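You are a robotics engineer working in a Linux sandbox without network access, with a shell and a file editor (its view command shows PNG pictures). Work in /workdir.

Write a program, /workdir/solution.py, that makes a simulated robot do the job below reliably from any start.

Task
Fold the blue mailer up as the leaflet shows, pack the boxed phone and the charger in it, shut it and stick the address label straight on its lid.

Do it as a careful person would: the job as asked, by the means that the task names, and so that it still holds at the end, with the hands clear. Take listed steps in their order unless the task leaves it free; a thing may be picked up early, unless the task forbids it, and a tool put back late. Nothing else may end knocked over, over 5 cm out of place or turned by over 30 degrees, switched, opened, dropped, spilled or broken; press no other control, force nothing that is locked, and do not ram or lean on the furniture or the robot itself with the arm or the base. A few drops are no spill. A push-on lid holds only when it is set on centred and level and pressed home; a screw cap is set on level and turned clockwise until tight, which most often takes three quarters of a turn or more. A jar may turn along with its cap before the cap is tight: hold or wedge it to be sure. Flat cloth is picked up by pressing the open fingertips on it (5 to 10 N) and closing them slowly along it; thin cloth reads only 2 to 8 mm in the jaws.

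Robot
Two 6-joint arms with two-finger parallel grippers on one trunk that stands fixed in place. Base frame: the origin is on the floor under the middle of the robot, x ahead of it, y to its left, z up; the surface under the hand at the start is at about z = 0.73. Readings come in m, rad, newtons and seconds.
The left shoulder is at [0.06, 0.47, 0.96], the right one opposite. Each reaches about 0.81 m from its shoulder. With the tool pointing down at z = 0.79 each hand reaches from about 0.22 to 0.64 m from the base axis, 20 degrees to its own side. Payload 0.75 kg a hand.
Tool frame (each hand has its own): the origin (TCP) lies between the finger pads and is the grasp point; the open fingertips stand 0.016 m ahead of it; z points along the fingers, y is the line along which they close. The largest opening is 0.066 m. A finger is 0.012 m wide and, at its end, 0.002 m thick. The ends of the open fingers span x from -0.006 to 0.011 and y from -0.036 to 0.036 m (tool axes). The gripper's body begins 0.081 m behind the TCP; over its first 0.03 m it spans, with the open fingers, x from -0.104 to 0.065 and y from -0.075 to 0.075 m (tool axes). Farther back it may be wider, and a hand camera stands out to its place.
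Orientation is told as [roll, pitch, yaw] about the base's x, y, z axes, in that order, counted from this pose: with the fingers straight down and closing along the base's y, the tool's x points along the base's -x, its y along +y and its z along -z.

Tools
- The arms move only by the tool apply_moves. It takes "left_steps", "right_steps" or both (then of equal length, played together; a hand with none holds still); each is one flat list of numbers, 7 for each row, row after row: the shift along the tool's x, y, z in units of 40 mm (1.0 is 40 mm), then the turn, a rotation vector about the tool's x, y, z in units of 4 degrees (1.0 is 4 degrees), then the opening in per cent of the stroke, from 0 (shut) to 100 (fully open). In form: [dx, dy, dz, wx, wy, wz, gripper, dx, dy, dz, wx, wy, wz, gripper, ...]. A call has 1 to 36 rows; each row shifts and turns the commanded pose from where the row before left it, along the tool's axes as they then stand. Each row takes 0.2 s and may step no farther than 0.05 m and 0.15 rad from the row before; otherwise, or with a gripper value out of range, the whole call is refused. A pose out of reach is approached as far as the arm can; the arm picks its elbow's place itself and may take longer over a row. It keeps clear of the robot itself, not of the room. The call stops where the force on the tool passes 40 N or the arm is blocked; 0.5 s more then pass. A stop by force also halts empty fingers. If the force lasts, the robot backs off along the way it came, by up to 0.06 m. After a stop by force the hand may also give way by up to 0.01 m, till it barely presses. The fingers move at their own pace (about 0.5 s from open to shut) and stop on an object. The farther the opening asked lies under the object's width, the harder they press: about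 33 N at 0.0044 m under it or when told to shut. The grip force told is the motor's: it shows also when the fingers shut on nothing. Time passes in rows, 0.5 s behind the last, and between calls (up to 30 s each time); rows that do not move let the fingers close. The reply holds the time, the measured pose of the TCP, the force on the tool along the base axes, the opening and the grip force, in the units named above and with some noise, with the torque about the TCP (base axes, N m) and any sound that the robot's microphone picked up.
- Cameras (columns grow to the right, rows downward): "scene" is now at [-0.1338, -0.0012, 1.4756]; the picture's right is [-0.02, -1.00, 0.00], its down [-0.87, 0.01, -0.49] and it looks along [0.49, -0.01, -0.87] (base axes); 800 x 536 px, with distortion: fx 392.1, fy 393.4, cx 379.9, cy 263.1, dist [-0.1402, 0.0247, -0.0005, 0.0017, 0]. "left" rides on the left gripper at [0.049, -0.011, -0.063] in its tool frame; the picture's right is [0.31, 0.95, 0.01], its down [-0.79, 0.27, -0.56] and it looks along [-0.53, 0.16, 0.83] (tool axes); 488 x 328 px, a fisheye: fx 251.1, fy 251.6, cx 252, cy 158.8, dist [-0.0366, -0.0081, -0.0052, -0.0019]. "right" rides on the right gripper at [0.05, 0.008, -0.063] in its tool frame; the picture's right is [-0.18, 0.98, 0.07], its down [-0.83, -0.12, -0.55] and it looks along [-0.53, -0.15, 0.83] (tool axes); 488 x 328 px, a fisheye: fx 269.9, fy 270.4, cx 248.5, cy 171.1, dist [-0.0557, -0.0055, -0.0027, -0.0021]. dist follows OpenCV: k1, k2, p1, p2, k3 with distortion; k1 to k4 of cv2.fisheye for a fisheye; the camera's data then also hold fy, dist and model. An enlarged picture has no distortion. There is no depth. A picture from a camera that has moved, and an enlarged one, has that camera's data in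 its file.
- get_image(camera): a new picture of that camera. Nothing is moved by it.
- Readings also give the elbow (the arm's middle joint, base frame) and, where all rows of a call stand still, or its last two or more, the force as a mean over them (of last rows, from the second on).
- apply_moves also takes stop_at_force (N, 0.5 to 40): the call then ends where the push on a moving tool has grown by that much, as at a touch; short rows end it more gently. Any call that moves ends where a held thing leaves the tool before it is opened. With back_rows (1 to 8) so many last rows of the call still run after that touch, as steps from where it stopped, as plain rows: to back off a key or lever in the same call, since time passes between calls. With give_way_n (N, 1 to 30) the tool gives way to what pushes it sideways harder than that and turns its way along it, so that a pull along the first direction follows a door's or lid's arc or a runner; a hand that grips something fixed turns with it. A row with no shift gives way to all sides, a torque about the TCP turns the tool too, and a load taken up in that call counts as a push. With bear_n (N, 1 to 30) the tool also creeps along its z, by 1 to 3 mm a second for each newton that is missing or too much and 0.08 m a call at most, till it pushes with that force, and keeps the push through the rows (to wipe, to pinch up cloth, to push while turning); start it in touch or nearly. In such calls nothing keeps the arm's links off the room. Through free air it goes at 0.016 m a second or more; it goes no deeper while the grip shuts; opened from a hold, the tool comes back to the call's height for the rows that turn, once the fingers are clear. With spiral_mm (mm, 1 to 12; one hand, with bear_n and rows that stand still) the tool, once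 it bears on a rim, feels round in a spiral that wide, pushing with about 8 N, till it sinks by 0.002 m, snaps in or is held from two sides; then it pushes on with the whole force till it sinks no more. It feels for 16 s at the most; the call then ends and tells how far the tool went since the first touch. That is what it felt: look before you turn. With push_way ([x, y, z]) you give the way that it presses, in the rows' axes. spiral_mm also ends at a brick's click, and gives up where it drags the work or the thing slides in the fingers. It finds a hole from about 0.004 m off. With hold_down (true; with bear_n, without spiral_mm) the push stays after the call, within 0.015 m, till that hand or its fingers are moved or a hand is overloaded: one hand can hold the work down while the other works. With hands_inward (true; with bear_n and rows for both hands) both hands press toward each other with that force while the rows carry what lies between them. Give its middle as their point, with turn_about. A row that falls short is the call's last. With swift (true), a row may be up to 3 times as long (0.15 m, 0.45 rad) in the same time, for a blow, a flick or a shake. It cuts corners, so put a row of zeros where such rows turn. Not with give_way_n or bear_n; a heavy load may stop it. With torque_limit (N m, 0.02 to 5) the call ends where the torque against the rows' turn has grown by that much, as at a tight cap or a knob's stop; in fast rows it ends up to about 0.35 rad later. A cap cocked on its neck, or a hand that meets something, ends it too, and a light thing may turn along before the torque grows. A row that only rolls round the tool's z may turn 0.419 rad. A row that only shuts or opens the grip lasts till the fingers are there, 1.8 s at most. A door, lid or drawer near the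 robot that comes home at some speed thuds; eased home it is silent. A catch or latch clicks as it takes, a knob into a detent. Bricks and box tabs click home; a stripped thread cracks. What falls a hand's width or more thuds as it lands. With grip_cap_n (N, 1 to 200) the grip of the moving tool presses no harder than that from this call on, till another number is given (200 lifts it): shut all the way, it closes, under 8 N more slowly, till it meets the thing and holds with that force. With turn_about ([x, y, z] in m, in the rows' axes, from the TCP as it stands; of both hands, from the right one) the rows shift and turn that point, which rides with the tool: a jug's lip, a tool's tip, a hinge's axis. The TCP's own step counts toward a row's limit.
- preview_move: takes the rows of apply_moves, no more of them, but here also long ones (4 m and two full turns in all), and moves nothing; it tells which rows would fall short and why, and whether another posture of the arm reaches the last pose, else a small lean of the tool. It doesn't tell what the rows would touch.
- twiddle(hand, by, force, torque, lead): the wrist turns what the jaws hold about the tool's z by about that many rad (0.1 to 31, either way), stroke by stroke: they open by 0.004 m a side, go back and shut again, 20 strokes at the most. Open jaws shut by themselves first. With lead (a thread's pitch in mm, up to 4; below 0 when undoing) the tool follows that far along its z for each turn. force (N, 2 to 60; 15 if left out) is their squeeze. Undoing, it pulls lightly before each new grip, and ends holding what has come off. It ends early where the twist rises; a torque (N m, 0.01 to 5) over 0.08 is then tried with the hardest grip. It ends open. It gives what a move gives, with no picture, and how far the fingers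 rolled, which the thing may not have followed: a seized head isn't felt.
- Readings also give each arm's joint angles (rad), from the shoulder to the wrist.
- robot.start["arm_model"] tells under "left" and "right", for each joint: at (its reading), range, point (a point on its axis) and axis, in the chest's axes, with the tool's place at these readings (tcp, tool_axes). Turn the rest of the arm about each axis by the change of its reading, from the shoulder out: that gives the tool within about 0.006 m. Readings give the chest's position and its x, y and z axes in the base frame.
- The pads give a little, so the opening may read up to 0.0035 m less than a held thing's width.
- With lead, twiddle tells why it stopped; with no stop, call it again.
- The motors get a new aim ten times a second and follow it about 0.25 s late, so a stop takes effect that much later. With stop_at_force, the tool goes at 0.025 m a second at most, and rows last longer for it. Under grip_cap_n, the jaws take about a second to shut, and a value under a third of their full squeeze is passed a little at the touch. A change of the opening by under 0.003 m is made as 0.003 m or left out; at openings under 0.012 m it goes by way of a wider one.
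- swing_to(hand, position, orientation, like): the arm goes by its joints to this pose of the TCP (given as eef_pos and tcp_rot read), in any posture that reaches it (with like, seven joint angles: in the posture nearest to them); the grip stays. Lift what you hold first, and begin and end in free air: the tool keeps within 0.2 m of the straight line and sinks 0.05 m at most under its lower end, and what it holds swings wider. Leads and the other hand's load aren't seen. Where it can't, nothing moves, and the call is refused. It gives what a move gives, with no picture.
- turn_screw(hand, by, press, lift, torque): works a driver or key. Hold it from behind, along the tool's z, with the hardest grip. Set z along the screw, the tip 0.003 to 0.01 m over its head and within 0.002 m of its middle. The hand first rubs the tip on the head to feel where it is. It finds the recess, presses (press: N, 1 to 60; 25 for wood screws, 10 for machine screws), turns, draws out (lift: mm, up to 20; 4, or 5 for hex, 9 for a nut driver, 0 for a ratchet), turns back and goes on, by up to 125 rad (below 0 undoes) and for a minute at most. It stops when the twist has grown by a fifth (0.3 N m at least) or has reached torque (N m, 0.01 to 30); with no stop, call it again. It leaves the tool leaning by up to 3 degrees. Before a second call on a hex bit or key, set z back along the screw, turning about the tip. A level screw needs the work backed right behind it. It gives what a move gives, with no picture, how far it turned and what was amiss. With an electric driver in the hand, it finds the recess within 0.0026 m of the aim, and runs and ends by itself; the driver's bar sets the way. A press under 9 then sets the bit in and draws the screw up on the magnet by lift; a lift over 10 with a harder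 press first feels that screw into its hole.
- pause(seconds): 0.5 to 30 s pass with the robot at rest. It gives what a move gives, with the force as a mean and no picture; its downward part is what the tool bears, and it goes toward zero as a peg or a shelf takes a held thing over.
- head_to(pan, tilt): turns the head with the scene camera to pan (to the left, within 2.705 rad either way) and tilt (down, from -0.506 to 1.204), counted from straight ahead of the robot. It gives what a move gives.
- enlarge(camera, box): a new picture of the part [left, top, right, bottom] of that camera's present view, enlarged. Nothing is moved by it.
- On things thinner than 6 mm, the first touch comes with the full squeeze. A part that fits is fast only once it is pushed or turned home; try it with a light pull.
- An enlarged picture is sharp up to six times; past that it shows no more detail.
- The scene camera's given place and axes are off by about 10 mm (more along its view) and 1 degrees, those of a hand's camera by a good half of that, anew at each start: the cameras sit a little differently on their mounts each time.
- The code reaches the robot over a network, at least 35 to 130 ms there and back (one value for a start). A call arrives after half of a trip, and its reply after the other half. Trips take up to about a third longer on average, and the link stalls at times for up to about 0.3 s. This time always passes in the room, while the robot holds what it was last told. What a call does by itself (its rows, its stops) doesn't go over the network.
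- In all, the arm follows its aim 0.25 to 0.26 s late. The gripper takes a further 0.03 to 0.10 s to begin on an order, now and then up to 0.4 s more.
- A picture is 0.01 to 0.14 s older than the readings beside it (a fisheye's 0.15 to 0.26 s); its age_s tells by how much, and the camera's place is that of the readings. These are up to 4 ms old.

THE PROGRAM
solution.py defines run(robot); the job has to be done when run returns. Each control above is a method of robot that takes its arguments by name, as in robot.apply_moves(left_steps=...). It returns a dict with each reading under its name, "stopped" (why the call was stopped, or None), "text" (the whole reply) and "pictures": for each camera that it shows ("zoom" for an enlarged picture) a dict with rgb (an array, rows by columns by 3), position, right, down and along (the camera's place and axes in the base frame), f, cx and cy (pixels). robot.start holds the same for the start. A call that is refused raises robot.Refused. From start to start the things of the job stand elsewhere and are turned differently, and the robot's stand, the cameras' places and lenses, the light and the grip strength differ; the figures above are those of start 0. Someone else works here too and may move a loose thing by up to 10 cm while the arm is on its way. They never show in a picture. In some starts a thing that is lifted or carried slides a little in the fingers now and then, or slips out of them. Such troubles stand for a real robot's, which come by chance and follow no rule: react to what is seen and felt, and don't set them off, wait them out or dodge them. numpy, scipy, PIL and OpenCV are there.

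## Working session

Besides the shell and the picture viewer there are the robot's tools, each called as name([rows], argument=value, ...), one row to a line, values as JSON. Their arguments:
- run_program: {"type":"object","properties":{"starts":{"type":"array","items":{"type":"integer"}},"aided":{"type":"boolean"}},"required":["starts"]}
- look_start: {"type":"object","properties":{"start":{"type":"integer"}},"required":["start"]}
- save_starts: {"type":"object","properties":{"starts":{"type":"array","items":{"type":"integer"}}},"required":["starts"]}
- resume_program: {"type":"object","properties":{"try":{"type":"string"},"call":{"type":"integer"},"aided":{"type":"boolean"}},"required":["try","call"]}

Start 0 reads:
t: 0.0
left_eef_pos: [0.37, 0.1953, 1.0093]
left_tcp_rot: [0.009, 0.008, -0.002]
left_force: [0.2, -0.2, -0.3]
left_moment: [0.0, -0.01, 0.0]
left_grip_width: 0.066
left_grip_force: 0.0
left_joint angles: [0.726, 0.202, 0.0, 1.478, 0.0, 1.475, 0.724]
left_elbow: [0.1491, 0.391, 1.2421]
right_eef_pos: [0.3815, -0.1698, 0.9943]
right_tcp_rot: [-0.009, 0.011, 0.002]
right_force: [-1.0, 0.4, 0.3]
right_moment: [0.03, -0.03, -0.04]
right_grip_width: 0.066
right_grip_force: 0.1
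right_joint angles: [0.75, 0.297, 0.0, 1.393, 0.002, 1.466, 0.747]
right_elbow: [0.1662, -0.371, 1.2299]
chest position: [-0.0, -0.0, 0.96]
chest axes: [[1.0, 0.0, 0.0], [0.0, 1.0, 0.0], [0.0, 0.0, 1.0]]
head pan, tilt: [-0.017, 1.059]
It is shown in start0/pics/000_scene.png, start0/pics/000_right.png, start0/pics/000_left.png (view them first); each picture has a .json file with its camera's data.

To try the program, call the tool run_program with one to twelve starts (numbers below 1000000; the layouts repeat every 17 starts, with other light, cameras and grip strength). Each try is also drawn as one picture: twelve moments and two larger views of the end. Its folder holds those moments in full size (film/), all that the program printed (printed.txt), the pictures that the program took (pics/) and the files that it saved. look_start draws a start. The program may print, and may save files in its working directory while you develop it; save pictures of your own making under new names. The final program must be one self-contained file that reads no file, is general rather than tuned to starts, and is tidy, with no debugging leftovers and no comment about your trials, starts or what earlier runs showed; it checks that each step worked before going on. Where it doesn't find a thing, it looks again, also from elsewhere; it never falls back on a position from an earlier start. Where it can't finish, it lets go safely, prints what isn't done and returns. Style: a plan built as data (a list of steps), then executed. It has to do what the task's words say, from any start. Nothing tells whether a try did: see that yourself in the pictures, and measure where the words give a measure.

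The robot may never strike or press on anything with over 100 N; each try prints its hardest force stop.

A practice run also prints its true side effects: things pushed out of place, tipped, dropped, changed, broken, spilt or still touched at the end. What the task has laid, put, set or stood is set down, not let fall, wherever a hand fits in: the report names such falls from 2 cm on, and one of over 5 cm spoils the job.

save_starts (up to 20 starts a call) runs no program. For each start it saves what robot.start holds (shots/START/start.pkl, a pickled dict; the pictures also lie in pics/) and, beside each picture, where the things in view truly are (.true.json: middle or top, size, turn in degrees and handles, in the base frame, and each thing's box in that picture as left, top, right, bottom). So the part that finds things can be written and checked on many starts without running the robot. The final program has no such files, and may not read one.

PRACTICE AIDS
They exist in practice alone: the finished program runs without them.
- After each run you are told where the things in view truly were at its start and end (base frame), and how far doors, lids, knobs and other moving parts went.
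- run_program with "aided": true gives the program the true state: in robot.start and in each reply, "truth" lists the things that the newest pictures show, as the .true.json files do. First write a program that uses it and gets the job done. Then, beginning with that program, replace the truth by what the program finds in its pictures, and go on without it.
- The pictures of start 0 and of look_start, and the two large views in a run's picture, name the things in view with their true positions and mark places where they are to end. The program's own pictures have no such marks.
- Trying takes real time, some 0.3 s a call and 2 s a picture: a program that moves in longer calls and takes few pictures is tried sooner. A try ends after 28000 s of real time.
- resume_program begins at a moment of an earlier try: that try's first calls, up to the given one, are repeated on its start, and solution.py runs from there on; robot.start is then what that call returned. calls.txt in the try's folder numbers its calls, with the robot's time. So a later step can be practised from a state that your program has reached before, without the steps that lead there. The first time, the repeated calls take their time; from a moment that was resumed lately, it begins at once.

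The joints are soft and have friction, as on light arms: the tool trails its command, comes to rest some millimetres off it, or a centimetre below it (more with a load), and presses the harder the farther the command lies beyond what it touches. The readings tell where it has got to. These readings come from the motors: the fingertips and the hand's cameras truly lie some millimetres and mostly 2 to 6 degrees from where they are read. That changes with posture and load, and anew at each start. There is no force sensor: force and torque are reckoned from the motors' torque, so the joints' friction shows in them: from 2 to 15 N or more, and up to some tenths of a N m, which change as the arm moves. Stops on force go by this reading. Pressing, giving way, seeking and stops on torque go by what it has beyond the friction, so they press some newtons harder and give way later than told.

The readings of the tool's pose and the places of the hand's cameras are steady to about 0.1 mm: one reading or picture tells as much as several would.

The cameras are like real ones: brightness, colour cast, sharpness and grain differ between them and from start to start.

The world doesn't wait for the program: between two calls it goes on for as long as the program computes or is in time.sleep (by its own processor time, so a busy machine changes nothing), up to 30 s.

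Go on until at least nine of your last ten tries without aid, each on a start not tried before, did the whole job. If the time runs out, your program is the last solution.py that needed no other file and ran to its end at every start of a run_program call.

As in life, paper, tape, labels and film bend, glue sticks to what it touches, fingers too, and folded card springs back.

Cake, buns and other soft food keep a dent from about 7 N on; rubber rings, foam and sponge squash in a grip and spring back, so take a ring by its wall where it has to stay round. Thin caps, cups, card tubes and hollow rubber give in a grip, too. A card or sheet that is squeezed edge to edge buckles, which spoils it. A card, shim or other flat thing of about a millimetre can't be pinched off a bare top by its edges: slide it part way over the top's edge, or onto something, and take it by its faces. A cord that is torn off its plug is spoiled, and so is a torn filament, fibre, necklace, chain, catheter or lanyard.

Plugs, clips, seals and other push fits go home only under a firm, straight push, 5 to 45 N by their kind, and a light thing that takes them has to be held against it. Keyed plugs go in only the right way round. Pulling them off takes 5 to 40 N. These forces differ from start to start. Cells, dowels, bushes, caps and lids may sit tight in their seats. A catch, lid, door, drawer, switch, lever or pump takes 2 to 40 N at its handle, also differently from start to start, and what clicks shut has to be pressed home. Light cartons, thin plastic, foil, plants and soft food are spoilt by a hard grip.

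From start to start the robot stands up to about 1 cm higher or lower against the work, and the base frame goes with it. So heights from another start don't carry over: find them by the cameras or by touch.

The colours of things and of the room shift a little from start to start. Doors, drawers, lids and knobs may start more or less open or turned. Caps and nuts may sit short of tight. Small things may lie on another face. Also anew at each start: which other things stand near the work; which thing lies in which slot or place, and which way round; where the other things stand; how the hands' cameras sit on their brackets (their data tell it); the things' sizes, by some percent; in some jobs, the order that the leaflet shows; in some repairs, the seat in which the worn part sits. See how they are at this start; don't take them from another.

```bash
cd /workdir; ls -laR . | head -50; cat start0/pics/*.json; nproc; free -g; python3 -V
```

```text
.:
total 16
drwxr-xr-x  4 agent agent 4096 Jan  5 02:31 .
drwxr-xr-x 22 root  root  4096 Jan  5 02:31 ..
drwxr-xr-x  2 agent agent 4096 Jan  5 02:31 pics
drwxr-xr-x  3 agent agent 4096 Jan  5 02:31 start0

./pics:
total 8
drwxr-xr-x 2 agent agent 4096 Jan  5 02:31 .
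drwxr-xr-x 4 agent agent 4096 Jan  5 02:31 ..

./start0:
total 12
drwxr-xr-x 3 agent agent 4096 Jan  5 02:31 .
drwxr-xr-x 4 agent agent 4096 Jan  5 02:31 ..
drwxr-xr-x 2 agent agent 4096 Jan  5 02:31 pics

./start0/pics:
total 1132
drwxr-xr-x 2 agent agent   4096 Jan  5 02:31 .
drwxr-xr-x 3 agent agent   4096 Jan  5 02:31 ..
-rw-r--r-- 1 agent agent    276 Jan  1  1970 000_left.json
-rw-r--r-- 1 agent agent 238253 Jan  1  1970 000_left.png
-rw-r--r-- 1 agent agent    279 Jan  1  1970 000_right.json
-rw-r--r-- 1 agent agent 227044 Jan  1  1970 000_right.png
-rw-r--r-- 1 agent agent    279 Jan  1  1970 000_scene.json
-rw-r--r-- 1 agent agent 667021 Jan  1  1970 000_scene.png
{"position": [0.321, 0.1849, 1.0735], "right": [-0.3082, 0.9513, -0.0025], "down": [0.7917, 0.258, 0.5538], "along": [0.5274, 0.1686, -0.8326], "f": 251.1, "cx": 252.0, "cy": 158.8, "fy": 251.6, "dist": [-0.0366, -0.0081, -0.0052, -0.0019], "model": "fisheye", "age_s": 0.194}{"position": [0.3325, -0.1611, 1.0576], "right": [0.1791, 0.9808, -0.0767], "down": [0.834, -0.1099, 0.5407], "along": [0.5219, -0.1608, -0.8377], "f": 269.9, "cx": 248.5, "cy": 171.1, "fy": 270.4, "dist": [-0.0557, -0.0055, -0.0027, -0.0021], "model": "fisheye", "age_s": 0.233}{"position": [-0.1338, -0.0012, 1.4756], "right": [-0.017, -0.9999, 0.0], "down": [-0.8722, 0.0148, -0.4889], "along": [0.4888, -0.0083, -0.8724], "f": 392.1, "cx": 379.9, "cy": 263.1, "fy": 393.4, "dist": [-0.1402, 0.0247, -0.0005, 0.0017, 0], "model": "radial", "age_s": 0.031}2
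               total        used        free      shared  buff/cache   available
Mem:               3           0           3           0           0           3
Swap:              0           0           0
Python 3.13.15
```

View /workdir/start0/pics/000_scene.png

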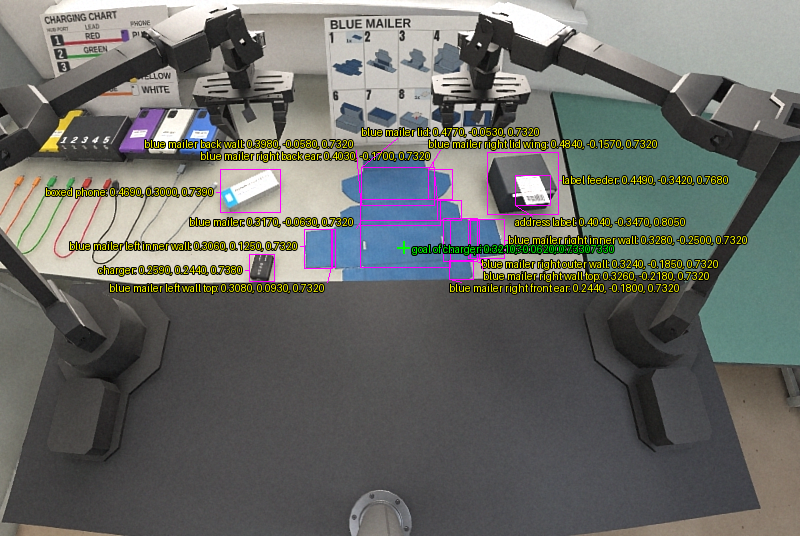

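View /workdir/start0/pics/000_right.png

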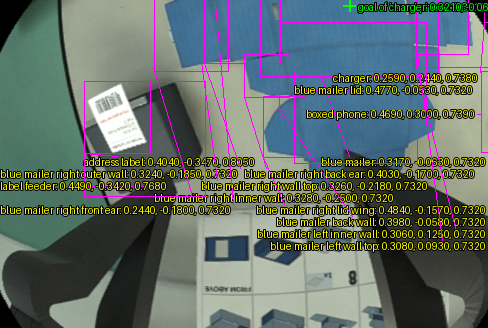

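View /workdir/start0/pics/000_left.png

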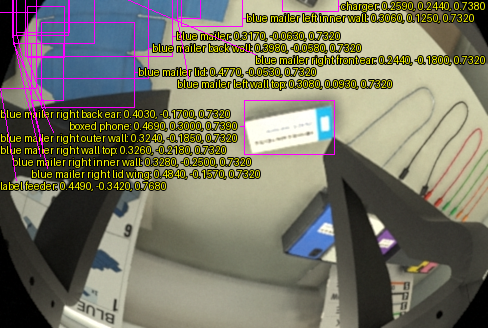

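save_starts(starts=[0,1,2,3,4,5,6,7,8,9,10,11,12,13,14,15,16])

```text
shots/0: start.pkl, pics/000_scene.true.json, pics/000_right.true.json, pics/000_left.true.json
shots/1: start.pkl, pics/000_scene.true.json, pics/000_right.true.json, pics/000_left.true.json
shots/2: start.pkl, pics/000_scene.true.json, pics/000_right.true.json, pics/000_left.true.json
shots/3: start.pkl, pics/000_scene.true.json, pics/000_right.true.json, pics/000_left.true.json
shots/4: start.pkl, pics/000_scene.true.json, pics/000_right.true.json, pics/000_left.true.json
shots/5: start.pkl, pics/000_scene.true.json, pics/000_right.true.json, pics/000_left.true.json
shots/6: start.pkl, pics/000_scene.true.json, pics/000_right.true.json, pics/000_left.true.json
shots/7: start.pkl, pics/000_scene.true.json, pics/000_right.true.json, pics/000_left.true.json
shots/8: start.pkl, pics/000_scene.true.json, pics/000_right.true.json, pics/000_left.true.json
shots/9: start.pkl, pics/000_scene.true.json, pics/000_right.true.json, pics/000_left.true.json
shots/10: start.pkl, pics/000_scene.true.json, pics/000_right.true.json, pics/000_left.true.json
shots/11: start.pkl, pics/000_scene.true.json, pics/000_right.true.json, pics/000_left.true.json
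shots/12: start.pkl, pics/000_scene.true.json, pics/000_right.true.json, pics/000_left.true.json
shots/13: start.pkl, pics/000_scene.true.json, pics/000_right.true.json, pics/000_left.true.json
shots/14: start.pkl, pics/000_scene.true.json, pics/000_right.true.json, pics/000_left.true.json
shots/15: start.pkl, pics/000_scene.true.json, pics/000_right.true.json, pics/000_left.true.json
shots/16: start.pkl, pics/000_scene.true.json, pics/000_right.true.json, pics/000_left.true.json
```

```bash
cd /workdir; ls -R shots/0; cat shots/0/pics/*scene.true.json; pip list 2>/dev/null
```

```text
shots/0:
pics
start.pkl

shots/0/pics:
000_left.json
000_left.png
000_left.true.json
000_right.json
000_right.png
000_right.true.json
000_scene.json
000_scene.png
000_scene.true.json
{"time_s": 0.0, "things": [{"name": "blue mailer", "centre": [0.317, -0.063, 0.732], "size": [0.186, 0.103, 0.003], "yaw": -87.0, "tilt": 0, "foot_top_z": [0.73, 0.733], "box": [360, 220, 450, 267]}, {"name": "boxed phone", "centre": [0.469, 0.3, 0.739], "size": [0.132, 0.056, 0.017], "yaw": -59.0, "tilt": 0, "foot_top_z": [0.73, 0.747], "box": [220, 169, 280, 212]}, {"name": "blue mailer inside", "top": [0.321, -0.062, 0.733], "size": [0.142, 0.076], "yaw": -87.0}, {"name": "charger", "centre": [0.259, 0.244, 0.738], "size": [0.058, 0.041, 0.016], "yaw": 174.0, "tilt": 0, "foot_top_z": [0.73, 0.746], "box": [249, 254, 274, 281]}, {"name": "address label", "centre": [0.404, -0.347, 0.805], "size": [0.056, 0.076, 0.0], "yaw": -83.0, "tilt": 0, "foot_top_z": [0.805, 0.806], "box": [515, 175, 550, 205]}, {"name": "blue mailer right back ear", "centre": [0.403, -0.17, 0.732], "handles": [[0.4, -0.187, 0.732]], "moves": "turns", "axis": [-1.0, -0.06, 0.0], "pivot": [0.404, -0.148, 0.732], "now": 0.0, "shut_open":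 [90.0, 0.0], "box": [437, 200, 461, 220]}, {"name": "blue mailer right outer wall", "centre": [0.324, -0.185, 0.732], "moves": "turns", "axis": [-1.0, -0.06, 0.0], "pivot": [0.323, -0.156, 0.732], "now": -0.0, "shut_open": [90.0, 0.0], "box": [443, 218, 477, 261]}, {"name": "blue mailer right wall top", "centre": [0.326, -0.218, 0.732], "moves": "turns", "axis": [-1.0, -0.06, 0.0], "pivot": [0.326, -0.215, 0.732], "now": -0.0, "shut_open": [90.0, 0.0], "box": [468, 220, 479, 258]}, {"name": "blue mailer right inner wall", "centre": [0.328, -0.25, 0.732], "handles": [[0.329, -0.272, 0.732]], "moves": "turns", "axis": [-1.0, -0.06, 0.0], "pivot": [0.326, -0.221, 0.732], "now": -0.0, "shut_open": [90.0, 0.0], "box": [470, 219, 504, 258]}, {"name": "blue mailer right lid wing", "centre": [0.484, -0.157, 0.732], "handles": [[0.495, -0.177, 0.732]], "moves": "turns", "axis": [-1.0, -0.06, 0.0], "pivot": [0.48, -0.135, 0.732], "now": 0.0, "shut_open": [90.0, 0.0], "box": [428, 169, 452, 199]}, {"name": "blue mailer back wall", "centre": [0.398, -0.058, 0.732], "moves": "turns", "axis": [0.06, -1.0, 0.0], "pivot": [0.369, -0.06, 0.732], "now": -0.0, "shut_open": [90.0, 0.0], "box": [360, 199, 440, 225]}, {"name": "label feeder", "centre": [0.449, -0.342, 0.768], "size": [0.12, 0.118, 0.075], "yaw": -83.0, "tilt": 0, "foot_top_z": [0.73, 0.805], "box": [487, 152, 558, 214]}, {"name": "blue mailer left inner wall", "centre": [0.306, 0.125, 0.732], "handles": [[0.305, 0.146, 0.732]], "moves": "turns", "axis": [1.0, 0.06, 0.0], "pivot": [0.308, 0.096, 0.732], "now": -0.0, "shut_open": [90.0, 0.0], "box": [304, 229, 332, 268]}, {"name": "blue mailer right front ear", "centre": [0.244, -0.18, 0.732], "handles": [[0.249, -0.196, 0.732]], "moves": "turns", "axis": [-1.0, -0.06, 0.0], "pivot":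 [0.241, -0.157, 0.732], "now": -0.0, "shut_open": [90.0, 0.0], "box": [449, 260, 473, 279]}, {"name": "blue mailer lid", "centre": [0.477, -0.053, 0.732], "moves": "turns", "axis": [0.06, -1.0, 0.0], "pivot": [0.427, -0.056, 0.732], "now": -0.0, "shut_open": [90.0, 0.0], "box": [361, 167, 434, 205]}, {"name": "blue mailer left wall top", "centre": [0.308, 0.093, 0.732], "moves": "turns", "axis": [1.0, 0.06, 0.0], "pivot": [0.308, 0.089, 0.732], "now": -0.0, "shut_open": [90.0, 0.0], "box": [331, 229, 335, 267]}]}
```

```bash
cd /workdir; python3 -c "
import pickle,json,glob
s=pickle.load(open('shots/0/start.pkl','rb'))
for k,v in s.items():
    if k!='pictures': print(k,':',v)
for k,v in s['pictures'].items(): print(k,{a:(b if a!='rgb' else b.shape) for a,b in v.items()})
for i in range(17):
    th={}
    for f in glob.glob(f'shots/{i}/pics/*.true.json'):
        for t in json.load(open(f))['things']: th[t['name']]=t
    print(i, len(th))
    for n in ['blue mailer','boxed phone','charger','address label','label feeder']:
        t=th.get(n)
        if t: print('   ',n,t['centre'],t['size'],t['yaw'],t['foot_top_z'])
    if i<2: print(list(th))
"
python3 -c "
from PIL import Image
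ims=[Image.open(f'/workdir/shots/{i}/pics/000_scene.png').crop((100,0,700,320)) for i in range(17)]
for k in range(2):
    W=Image.new('RGB',(1800,960))
    for j,im in enumerate(ims[k*9:k*9+9]): W.paste(im,((j%3)*600,(j//3)*320))
    W.save(f'/workdir/pics/starts{k}.png')
"; python3 -c "import cv2,scipy,numpy;print(cv2.__version__,scipy.__version__,numpy.__version__)"; python3 -c "import matplotlib"; python3 -c "import mujoco"
```

```text
stopped : None
text : t: 0.0
left_eef_pos: [0.37, 0.1953, 1.0093]
left_tcp_rot: [0.009, 0.008, -0.002]
left_force: [0.2, -0.2, -0.3]
left_moment: [0.0, -0.01, 0.0]
left_grip_width: 0.066
left_grip_force: 0.0
left_joint angles: [0.726, 0.202, 0.0, 1.478, 0.0, 1.475, 0.724]
left_elbow: [0.1491, 0.391, 1.2421]
right_eef_pos: [0.3815, -0.1698, 0.9943]
right_tcp_rot: [-0.009, 0.011, 0.002]
right_force: [-1.0, 0.4, 0.3]
right_moment: [0.03, -0.03, -0.04]
right_grip_width: 0.066
right_grip_force: 0.1
right_joint angles: [0.75, 0.297, 0.0, 1.393, 0.002, 1.466, 0.747]
right_elbow: [0.1662, -0.371, 1.2299]
chest position: [-0.0, -0.0, 0.96]
chest axes: [[1.0, 0.0, 0.0], [0.0, 1.0, 0.0], [0.0, 0.0, 1.0]]
head pan, tilt: [-0.017, 1.059]
t : 0.0
left_eef_pos : [0.37, 0.1953, 1.0093]
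left_tcp_rot : [0.009, 0.008, -0.002]
left_force : [0.2, -0.2, -0.3]
left_moment : [0.0, -0.01, 0.0]
left_grip_width : 0.066
left_grip_force : 0.0
left_joint angles : [0.726, 0.202, 0.0, 1.478, 0.0, 1.475, 0.724]
left_elbow : [0.1491, 0.391, 1.2421]
right_eef_pos : [0.3815, -0.1698, 0.9943]
right_tcp_rot : [-0.009, 0.011, 0.002]
right_force : [-1.0, 0.4, 0.3]
right_moment : [0.03, -0.03, -0.04]
right_grip_width : 0.066
right_grip_force : 0.1
right_joint angles : [0.75, 0.297, 0.0, 1.393, 0.002, 1.466, 0.747]
right_elbow : [0.1662, -0.371, 1.2299]
chest position : [-0.0, -0.0, 0.96]
chest axes : [[1.0, 0.0, 0.0], [0.0, 1.0, 0.0], [0.0, 0.0, 1.0]]
head pan, tilt : [-0.017, 1.059]
arm_model : {'left': {'at': [0.72553, 0.20211, 0.0, 1.47812, -0.00017, 1.47498, 0.72379], 'range': [[-3.05433, 3.05433], [-1.81514, 1.22173], [0.0, 0.0], [0.03491, 3.10669], [-3.05433, 3.05433], [-1.8326, 2.19911], [-3.05433, 3.05433]], 'point': [[0.06, 0.47, -0.0481], [0.06, 0.47, 0.0], [0.06, 0.47, 0.0], [0.1487, 0.3913, 0.2819], [0.2974, 0.2594, 0.2601], [0.3718, 0.1935, 0.2491], [0.3707, 0.1944, 0.1444]], 'axis': [[0.0, 0.0, -1.0], [0.6635, 0.7482, 0.0], [0.0, 0.0, 0.0], [0.6635, 0.7482, 0.0], [-0.7437, 0.6595, 0.1094], [0.6635, 0.7481, 0.0002], [0.0102, -0.0093, 0.9999]], 'slides': [False, False, False, False, False, False, False], 'tcp': [0.3699, 0.1953, 0.0494], 'tool_axes': [[-1.0, 0.001, 0.0094], [0.0011, 1.0, 0.0093], [-0.0094, 0.0093, -0.9999]]}, 'right': {'at': [0.75032, 0.29636, 0.0, 1.39242, 0.00175, 1.4666, 0.74718], 'range': [[-3.05433, 3.05433], [-1.81514, 1.22173], [0.0, 0.0], [0.03491, 3.10669], [-3.05433, 3.05433], [-1.8326, 2.19911], [-3.05433, 3.05433]], 'point': [[0.06, -0.47, -0.048], [0.06, -0.47, 0.0], [0.06, -0.47, 0.0], [0.1657, -0.3714, 0.2695], [0.311, -0.236, 0.246],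 [0.3836, -0.1683, 0.2343], [0.3825, -0.1691, 0.1295]], 'axis': [[0.0, 0.0, 1.0], [-0.6819, 0.7314, 0.0], [0.0, 0.0, 0.0], [-0.6819, 0.7314, 0.0], [0.7264, 0.6772, -0.1176], [-0.6818, 0.7316, 0.0017], [-0.0112, -0.0081, -0.9999]], 'slides': [False, False, False, False, False, False, False], 'tcp': [0.3815, -0.1699, 0.0345], 'tool_axes': [[-0.9999, -0.0022, 0.0104], [-0.0023, 1.0, -0.008], [-0.0104, -0.0081, -0.9999]]}}
scene {'position': array([-1.3380e-01, -1.2000e-03,  1.4756e+00]), 'right': array([-0.017 , -0.9999,  0.    ]), 'down': array([-0.8722,  0.0148, -0.4889]), 'along': array([ 0.4888, -0.0083, -0.8724]), 'f': 392.1, 'cx': 379.9, 'cy': 263.1, 'fy': 393.4, 'dist': array([-0.1402,  0.0247, -0.0005,  0.0017,  0.    ]), 'model': 'radial', 'age_s': 0.031, 'rgb': (536, 800, 3)}
right {'position': array([ 0.3325, -0.1611,  1.0576]), 'right': array([ 0.1791,  0.9808, -0.0767]), 'down': array([ 0.834 , -0.1099,  0.5407]), 'along': array([ 0.5219, -0.1608, -0.8377]), 'f': 269.9, 'cx': 248.5, 'cy': 171.1, 'fy': 270.4, 'dist': array([-0.0557, -0.0055, -0.0027, -0.0021]), 'model': 'fisheye', 'age_s': 0.233, 'rgb': (328, 488, 3)}
left {'position': array([0.321 , 0.1849, 1.0735]), 'right': array([-0.3082,  0.9513, -0.0025]), 'down': array([0.7917, 0.258 , 0.5538]), 'along': array([ 0.5274,  0.1686, -0.8326]), 'f': 251.1, 'cx': 252.0, 'cy': 158.8, 'fy': 251.6, 'dist': array([-0.0366, -0.0081, -0.0052, -0.0019]), 'model': 'fisheye', 'age_s': 0.194, 'rgb': (328, 488, 3)}
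0 16
    blue mailer [0.317, -0.063, 0.732] [0.186, 0.103, 0.003] -87.0 [0.73, 0.733]
    boxed phone [0.469, 0.3, 0.739] [0.132, 0.056, 0.017] -59.0 [0.73, 0.747]
    charger [0.259, 0.244, 0.738] [0.058, 0.041, 0.016] 174.0 [0.73, 0.746]
    address label [0.404, -0.347, 0.805] [0.056, 0.076, 0.0] -83.0 [0.805, 0.806]
    label feeder [0.449, -0.342, 0.768] [0.12, 0.118, 0.075] -83.0 [0.73, 0.805]
['blue mailer', 'boxed phone', 'blue mailer inside', 'charger', 'address label', 'blue mailer right back ear', 'blue mailer right outer wall', 'blue mailer right wall top', 'blue mailer right inner wall', 'blue mailer right lid wing', 'blue mailer back wall', 'label feeder', 'blue mailer left inner wall', 'blue mailer right front ear', 'blue mailer lid', 'blue mailer left wall top']
1 16
    blue mailer [0.324, -0.037, 0.734] [0.186, 0.103, 0.003] -94.0 [0.733, 0.736]
    boxed phone [0.395, 0.352, 0.741] [0.132, 0.056, 0.017] -53.0 [0.733, 0.75]
    charger [0.27, 0.309, 0.742] [0.057, 0.041, 0.018] -124.0 [0.733, 0.751]
    address label [0.507, -0.308, 0.808] [0.056, 0.076, 0.0] -49.0 [0.808, 0.809]
['blue mailer', 'boxed phone', 'blue mailer inside', 'charger', 'address label', 'blue mailer front wall', 'blue mailer right front ear', 'blue mailer right outer wall', 'blue mailer back wall', 'blue mailer right wall top', 'blue mailer left front ear', 'blue mailer right back ear', 'blue mailer left wall top', 'blue mailer left inner wall', 'blue mailer left outer wall', 'blue mailer right inner wall']
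2 16
    blue mailer [0.351, -0.075, 0.733] [0.186, 0.103, 0.003] -105.0 [0.732, 0.735]
    boxed phone [0.492, 0.336, 0.74] [0.132, 0.056, 0.017] -8.0 [0.732, 0.749]
    charger [0.286, 0.322, 0.741] [0.059, 0.042, 0.018] -132.0 [0.732, 0.75]
    address label [0.458, -0.342, 0.807] [0.056, 0.076, 0.0] -114.0 [0.807, 0.808]
3 16
    blue mailer [0.335, 0.025, 0.737] [0.186, 0.103, 0.003] -100.0 [0.735, 0.738]
    boxed phone [0.576, 0.292, 0.744] [0.132, 0.056, 0.017] 131.0 [0.735, 0.752]
    charger [0.388, 0.339, 0.744] [0.056, 0.04, 0.018] 124.0 [0.735, 0.754]
    address label [0.278, -0.305, 0.811] [0.056, 0.076, 0.0] -94.0 [0.81, 0.811]
4 16
    blue mailer [0.355, -0.042, 0.727] [0.186, 0.103, 0.003] -88.0 [0.725, 0.728]
    boxed phone [0.532, 0.398, 0.734] [0.132, 0.056, 0.017] 56.0 [0.725, 0.742]
    charger [0.443, 0.217, 0.734] [0.054, 0.039, 0.018] -104.0 [0.725, 0.743]
    address label [0.49, -0.326, 0.801] [0.056, 0.076, 0.0] -93.0 [0.8, 0.801]
5 16
    blue mailer [0.294, 0.073, 0.732] [0.186, 0.103, 0.003] -123.0 [0.731, 0.734]
    boxed phone [0.418, 0.439, 0.739] [0.132, 0.056, 0.017] -101.0 [0.731, 0.748]
    charger [0.267, 0.32, 0.739] [0.06, 0.043, 0.017] 128.0 [0.731, 0.747]
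    address label [0.428, -0.215, 0.806] [0.056, 0.076, 0.0] -114.0 [0.805, 0.806]
6 16
    blue mailer [0.334, -0.061, 0.733] [0.186, 0.103, 0.003] -82.0 [0.732, 0.735]
    boxed phone [0.45, 0.225, 0.74] [0.132, 0.056, 0.017] 155.0 [0.732, 0.749]
    charger [0.332, 0.326, 0.74] [0.059, 0.042, 0.017] 97.0 [0.732, 0.749]
    address label [0.45, -0.358, 0.807] [0.056, 0.076, 0.0] -115.0 [0.807, 0.808]
7 16
    blue mailer [0.326, -0.028, 0.729] [0.186, 0.103, 0.003] -94.0 [0.727, 0.73]
    boxed phone [0.386, 0.406, 0.736] [0.132, 0.056, 0.017] -134.0 [0.727, 0.744]
    charger [0.543, 0.123, 0.736] [0.056, 0.04, 0.017] 65.0 [0.727, 0.744]
    address label [0.442, -0.308, 0.803] [0.056, 0.076, 0.0] -83.0 [0.802, 0.803]
8 16
    blue mailer [0.338, 0.002, 0.728] [0.186, 0.103, 0.003] -83.0 [0.727, 0.73]
    boxed phone [0.522, 0.42, 0.735] [0.132, 0.056, 0.017] -39.0 [0.727, 0.744]
    charger [0.52, 0.267, 0.736] [0.054, 0.039, 0.018] -76.0 [0.727, 0.745]
    address label [0.505, -0.302, 0.802] [0.056, 0.076, 0.0] -90.0 [0.802, 0.803]
9 16
    blue mailer [0.308, 0.054, 0.722] [0.186, 0.103, 0.003] -89.0 [0.72, 0.723]
    boxed phone [0.594, 0.256, 0.729] [0.132, 0.056, 0.017] 140.0 [0.72, 0.737]
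    charger [0.467, 0.295, 0.729] [0.054, 0.038, 0.017] -113.0 [0.72, 0.737]
    address label [0.512, -0.209, 0.796] [0.056, 0.076, 0.0] -77.0 [0.795, 0.796]
10 16
    blue mailer [0.269, 0.019, 0.732] [0.186, 0.103, 0.003] -97.0 [0.73, 0.733]
    boxed phone [0.466, 0.292, 0.739] [0.132, 0.056, 0.017] -149.0 [0.73, 0.747]
    charger [0.249, 0.375, 0.739] [0.057, 0.041, 0.018] 146.0 [0.73, 0.748]
    address label [0.399, -0.221, 0.806] [0.056, 0.076, 0.0] -109.0 [0.805, 0.806]
11 16
    blue mailer [0.313, 0.065, 0.732] [0.186, 0.103, 0.003] -102.0 [0.731, 0.734]
    boxed phone [0.544, 0.259, 0.739] [0.132, 0.056, 0.017] 43.0 [0.731, 0.748]
    charger [0.281, 0.327, 0.739] [0.053, 0.038, 0.017] 111.0 [0.731, 0.747]
    address label [0.354, -0.286, 0.806] [0.056, 0.076, 0.0] -66.0 [0.805, 0.807]
    label feeder [0.395, -0.267, 0.768] [0.12, 0.118, 0.075] -66.0 [0.731, 0.806]
12 16
    blue mailer [0.347, -0.018, 0.736] [0.186, 0.103, 0.003] -93.0 [0.735, 0.738]
    boxed phone [0.42, 0.395, 0.743] [0.132, 0.056, 0.017] 99.0 [0.735, 0.752]
    charger [0.282, 0.345, 0.743] [0.06, 0.043, 0.017] -142.0 [0.735, 0.752]
    address label [0.474, -0.288, 0.81] [0.056, 0.076, 0.0] -95.0 [0.809, 0.81]
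13 16
    blue mailer [0.332, -0.087, 0.721] [0.186, 0.103, 0.003] -96.0 [0.72, 0.723]
    boxed phone [0.537, 0.073, 0.728] [0.132, 0.056, 0.017] 178.0 [0.72, 0.737]
    charger [0.268, 0.262, 0.729] [0.054, 0.038, 0.017] -77.0 [0.72, 0.737]
    address label [0.458, -0.444, 0.795] [0.056, 0.076, 0.0] -106.0 [0.795, 0.796]
14 16
    blue mailer [0.358, 0.063, 0.735] [0.186, 0.103, 0.003] -126.0 [0.734, 0.737]
    boxed phone [0.635, 0.186, 0.742] [0.132, 0.056, 0.017] -1.0 [0.734, 0.751]
    charger [0.524, 0.381, 0.742] [0.059, 0.042, 0.016] 104.0 [0.734, 0.75]
    address label [0.478, -0.389, 0.809] [0.056, 0.076, 0.0] -79.0 [0.809, 0.81]
15 16
    blue mailer [0.374, -0.041, 0.73] [0.186, 0.103, 0.003] -78.0 [0.729, 0.732]
    boxed phone [0.52, 0.188, 0.737] [0.132, 0.056, 0.017] -27.0 [0.729, 0.746]
    charger [0.252, 0.354, 0.738] [0.055, 0.04, 0.018] -23.0 [0.729, 0.747]
    address label [0.468, -0.375, 0.804] [0.056, 0.076, 0.0] -114.0 [0.804, 0.805]
16 16
    blue mailer [0.358, -0.077, 0.733] [0.186, 0.103, 0.003] -79.0 [0.731, 0.734]
    boxed phone [0.452, 0.228, 0.74] [0.132, 0.056, 0.017] -19.0 [0.731, 0.748]
    charger [0.345, 0.27, 0.74] [0.057, 0.041, 0.017] -2.0 [0.731, 0.748]
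    address label [0.513, -0.297, 0.806] [0.056, 0.076, 0.0] -102.0 [0.806, 0.807]
4.12.0 1.16.1 2.3.5Traceback (most recent call last):
  File "<string>", line 1, in <module>
    import matplotlib
ModuleNotFoundError: No module named 'matplotlib'
```

View /workdir/pics/starts0.png

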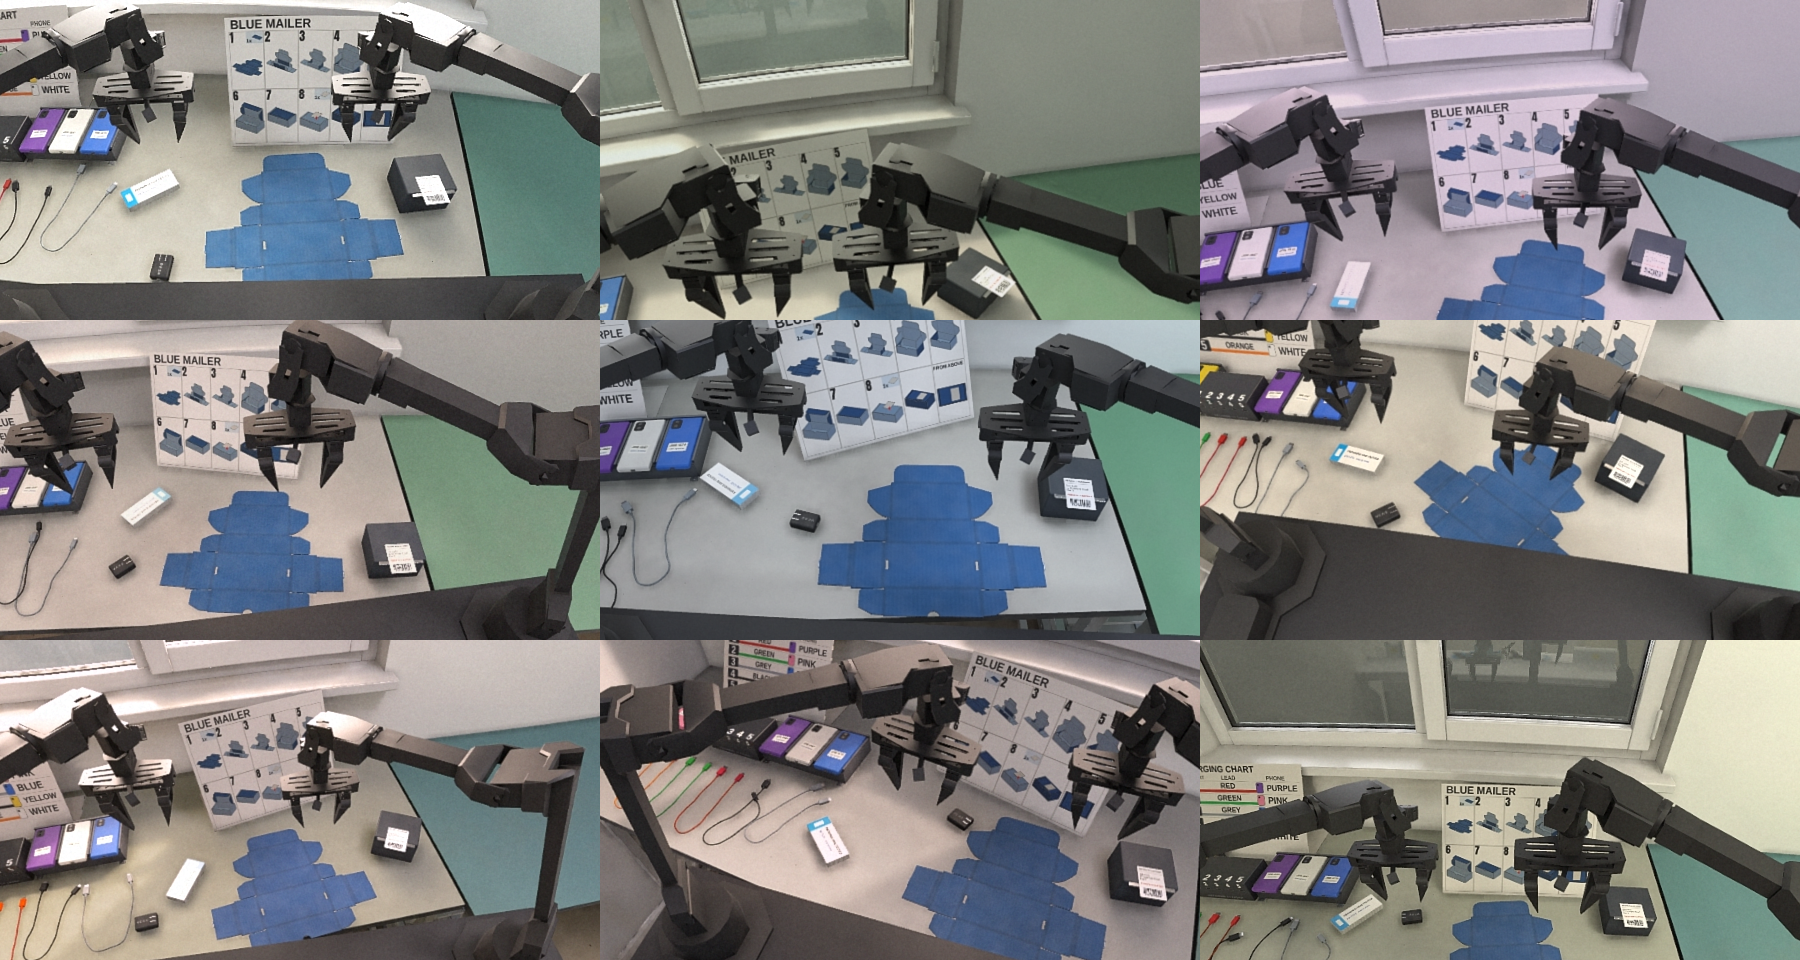

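View /workdir/pics/starts1.png

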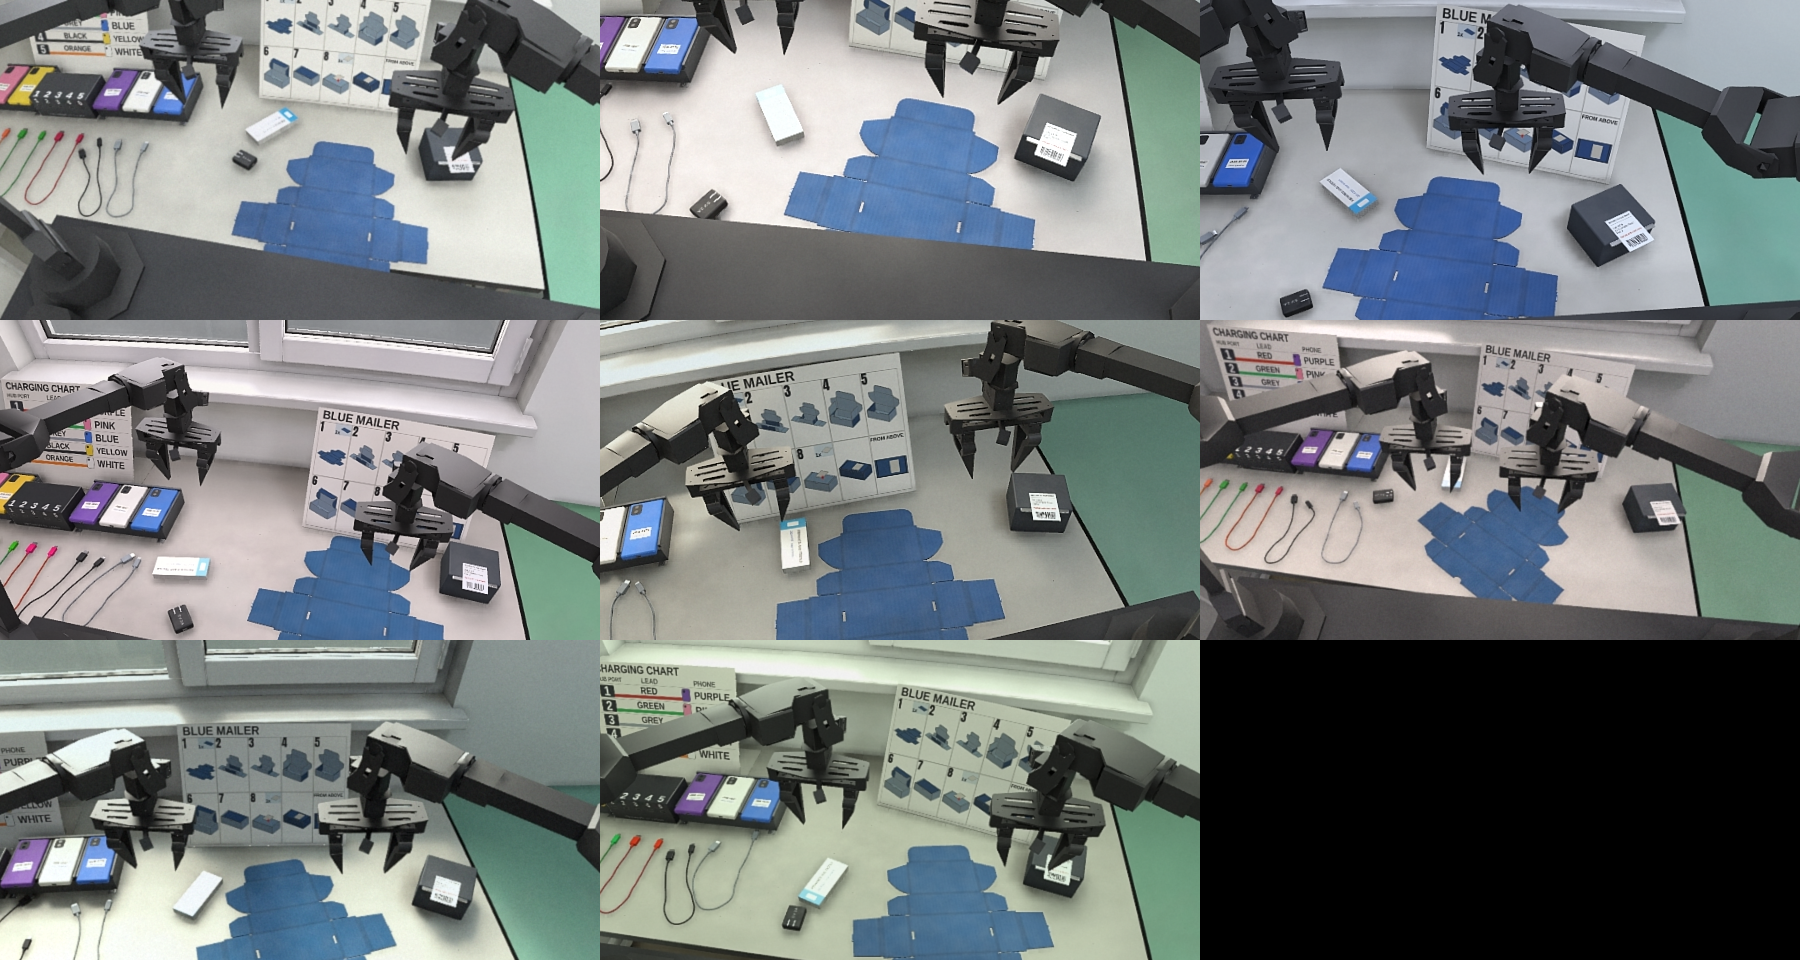

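```bash
cd /workdir; python3 -c "import mujoco; print(mujoco.__version__)"; cat > solution.py <<'E'
import numpy as np, json
def run(robot):
    print(json.dumps(robot.start.get('truth')))
    r=robot.apply_moves(left_steps=[0.3,1,0,0,0,0,100]*5,right_steps=[0.3,-1,0,0,0,0,100]*6 and [0.3,-1.2,0,0,0,0,100]*5)
    print(r['text']); print(r.keys(), r['pictures'].keys())
    print(json.dumps(r.get('truth')))
    r=robot.get_image(camera='scene')
    print(r['text'])
    for box in [(270,0,490,150),(270,0,380,80),(370,0,480,80),(280,60,390,150),(370,40,490,120),(310,135,560,305),(520,130,620,220),(310,200,430,305),(280,180,330,220)]:
        r=robot.enlarge(camera='scene',box=list(box))
        print(r['text']); print(r['pictures']['zoom']['rgb'].shape)
        print(json.dumps(r.get('truth')))
    r=robot.head_to(pan=0,tilt=0.6)
    print(r['text'])
    r=robot.get_image(camera='scene')
    for box in [(300,150,520,330),(300,160,410,250),(400,150,510,240),(310,230,420,320),(400,220,510,310)]:
        r=robot.enlarge(camera='scene',box=list(box))
E
```

```text
3.10.0
```

run_program(starts=[4], aided=true)

```text
start 4: the program ran to its end; ended at 4 s after 18 calls; force stops 0; side effects: none; picture: runs/002_start4/film.png
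truly, at the start (base frame, m): blue mailer middle [0.355, -0.042, 0.727], turned -88.0 degrees; boxed phone middle [0.532, 0.398, 0.734], turned 56.0 degrees; blue mailer inside top [0.359, -0.042, 0.728], turned -88.0 degrees; charger middle [0.443, 0.217, 0.734], turned -104.0 degrees; address label middle [0.49, -0.326, 0.801], turned -93.0 degrees; blue mailer right outer wall middle [0.36, -0.165, 0.727], turned to -0.0 degrees (shut 90.0, open 0.0); blue mailer right wall top middle [0.362, -0.198, 0.727], turned to -0.0 degrees (shut 90.0, open 0.0); blue mailer right back ear middle [0.439, -0.151, 0.727], turned to 0.0 degrees (shut 90.0, open 0.0); blue mailer right inner wall middle [0.363, -0.23, 0.727], turned to -0.0 degrees (shut 90.0, open 0.0); blue mailer right front ear middle [0.28, -0.158, 0.727], turned to -0.0 degrees (shut 90.0, open 0.0); blue mailer back wall middle [0.436, -0.039, 0.727], turned to -0.0 degrees (shut 90.0, open 0.0); blue mailer right lid wing middle [0.52, -0.139, 0.727], turned to 0.0 degrees (shut 90.0, open 0.0); blue mailer left inner wall middle [0.348, 0.146, 0.727], turned to -0.0 degrees (shut 90.0, open 0.0); blue mailer front wall middle [0.275, -0.045, 0.727], turned to 0.0 degrees (shut 90.0, open 0.0); blue mailer left wall top middle [0.349, 0.114, 0.727], turned to -0.0 degrees (shut 90.0, open 0.0); blue mailer lid middle [0.516, -0.036, 0.727], turned to -0.0 degrees (shut 90.0, open 0.0)
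truly, at the end (base frame, m): blue mailer middle [0.355, -0.042, 0.727], turned -88.0 degrees; boxed phone middle [0.532, 0.398, 0.734], turned 56.0 degrees; blue mailer inside top [0.359, -0.042, 0.728], turned -88.0 degrees; charger middle [0.443, 0.217, 0.734], turned -104.0 degrees; address label middle [0.49, -0.326, 0.801], turned -93.0 degrees; grey lead middle [0.371, 0.526, 0.728]; blue mailer right inner wall middle [0.363, -0.23, 0.727], turned to -0.0 degrees (shut 90.0, open 0.0); label feeder middle [0.535, -0.328, 0.763], turned -93.0 degrees; black lead middle [0.294, 0.603, 0.728]; blue mailer right wall top middle [0.362, -0.198, 0.727], turned to -0.0 degrees (shut 90.0, open 0.0); small black plug middle [0.404, 0.604, 0.729], turned -85.0 degrees; small grey plug middle [0.507, 0.484, 0.729], turned -122.0 degrees; blue mailer right outer wall middle [0.36, -0.165, 0.727], turned to -0.0 degrees (shut 90.0, open 0.0); blue mailer right front ear middle [0.28, -0.158, 0.727], turned to -0.0 degrees (shut 90.0, open 0.0); wide grey plug middle [0.467, 0.616, 0.73], turned -46.0 degrees; wide black plug middle [0.421, 0.649, 0.73], turned -59.0 degrees
truly, parts that move: blue mailer right outer wall turns from 90 (shut) to 0 (open) degrees: -0 at the start, -0 to -0 on the way, -0 at the end; blue mailer right wall top turns from 90 (shut) to 0 (open) degrees: -0 at the start, -0 to -0 on the way, -0 at the end; blue mailer right back ear turns from 90 (shut) to 0 (open) degrees: 0 at the start, 0 to 0 on the way, 0 at the end; blue mailer right inner wall turns from 90 (shut) to 0 (open) degrees: -0 at the start, -0 to -0 on the way, -0 at the end; blue mailer right front ear turns from 90 (shut) to 0 (open) degrees: -0 at the start, -0 to -0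 on the way, -0 at the end; blue mailer back wall turns from 90 (shut) to 0 (open) degrees: -0 at the start, -0 to -0 on the way, -0 at the end; blue mailer right lid wing turns from 90 (shut) to 0 (open) degrees: 0 at the start, 0 to 0 on the way, 0 at the end; blue mailer left inner wall turns from 90 (shut) to 0 (open) degrees: -0 at the start, -0 to -0 on the way, -0 at the end
 0.475, 0.727]], "top_z": 0.73}, {"name": "blue mailer right inner wall", "centre": [0.363, -0.23, 0.727], "handles": [[0.364, -0.251, 0.727]], "moves": "turns", "axis": [-1.0, -0.04, 0.0], "pivot": [0.362, -0.201, 0.727], "now": -0.0, "shut_open": [90.0, 0.0]}, {"name": "label feeder", "centre": [0.535, -0.328, 0.763], "size": [0.12, 0.118, 0.075], "yaw": -93.0, "tilt": 0, "foot_top_z": [0.725, 0.8]}, {"name": "black lead", "centre": [0.294, 0.603, 0.728], "corners": [[0.385, 0.603, 0.729], [0.404, 0.639, 0.73], [0.21, 0.607, 0.727], [0.216, 0.568, 0.727]], "top_z": 0.731}, {"name": "blue mailer right wall top", "centre": [0.362, -0.198, 0.727], "moves": "turns", "axis": [-1.0, -0.04, 0.0], "pivot": [0.361, -0.194, 0.727], "now": -0.0, "shut_open": [90.0, 0.0]}, {"name": "small black plug", "centre": [0.404, 0.604, 0.729], "size": [0.013, 0.008, 0.042], "yaw": -85.0, "tilt": 90, "foot_top_z": [0.725, 0.734]}, {"name": "small grey plug", "centre": [0.507, 0.484, 0.729], "size": [0.013, 0.008, 0.042], "yaw": -122.0, "tilt": 90, "foot_top_z": [0.725, 0.733]}, {"name": "blue mailer right outer wall", "centre": [0.36, -0.165, 0.727], "moves": "turns", "axis": [-1.0, -0.04, 0.0], "pivot": [0.359, -0.135, 0.727], "now": -0.0, "shut_open": [90.0, 0.0]}, {"name": "blue mailer right front ear", "centre": [0.28, -0.158, 0.727], "handles": [[0.285, -0.174, 0.727]], "moves": "turns", "axis": [-1.0, -0.04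, 0.0], "pivot": [0.277, -0.135, 0.727], "now": -0.0, "shut_open": [90.0, 0.0]}, {"name": "wide grey plug", "centre": [0.467, 0.616, 0.73], "size": [0.017, 0.009, 0.044], "yaw": -46.0, "tilt": 90, "foot_top_z": [0.725, 0.734]}, {"name": "wide black plug", "centre": [0.421, 0.649, 0.73], "size": [0.017, 0.009, 0.044], "yaw": -59.0, "tilt": 90, "foot_top_z": [0.725, 0.734]}]
t: 3.7
left_eef_pos: [0.3291, 0.4371, 0.996]
left_tcp_rot: [0.005, 0.016, 0.0]
left_force: [4.3, -1.6, 1.6]
left_moment: [0.03, 0.01, 0.0]
left_grip_width: 0.0659
left_grip_force: 0.1
left_joint angles: [0.124, -0.253, 0.0, 2.058, -0.002, 1.354, 0.122]
left_elbow: [0.0431, 0.4721, 1.2652]
right_eef_pos: [0.3238, -0.4056, 0.9694]
right_tcp_rot: [0.0, 0.017, 0.002]
right_force: [4.7, 1.2, 0.1]
right_moment: [-0.05, 0.05, 0.03]
right_grip_width: 0.0659
right_grip_force: 0.1
right_joint angles: [0.236, -0.227, 0.0, 2.124, 0.005, 1.26, 0.232]
right_elbow: [0.0508, -0.4721, 1.2659]
chest position: [-0.0, -0.0, 0.96]
chest axes: [[1.0, 0.0, 0.0], [0.0, 1.0, 0.0], [0.0, 0.0, 1.0]]
head pan, tilt: [0.0, 0.6]
```

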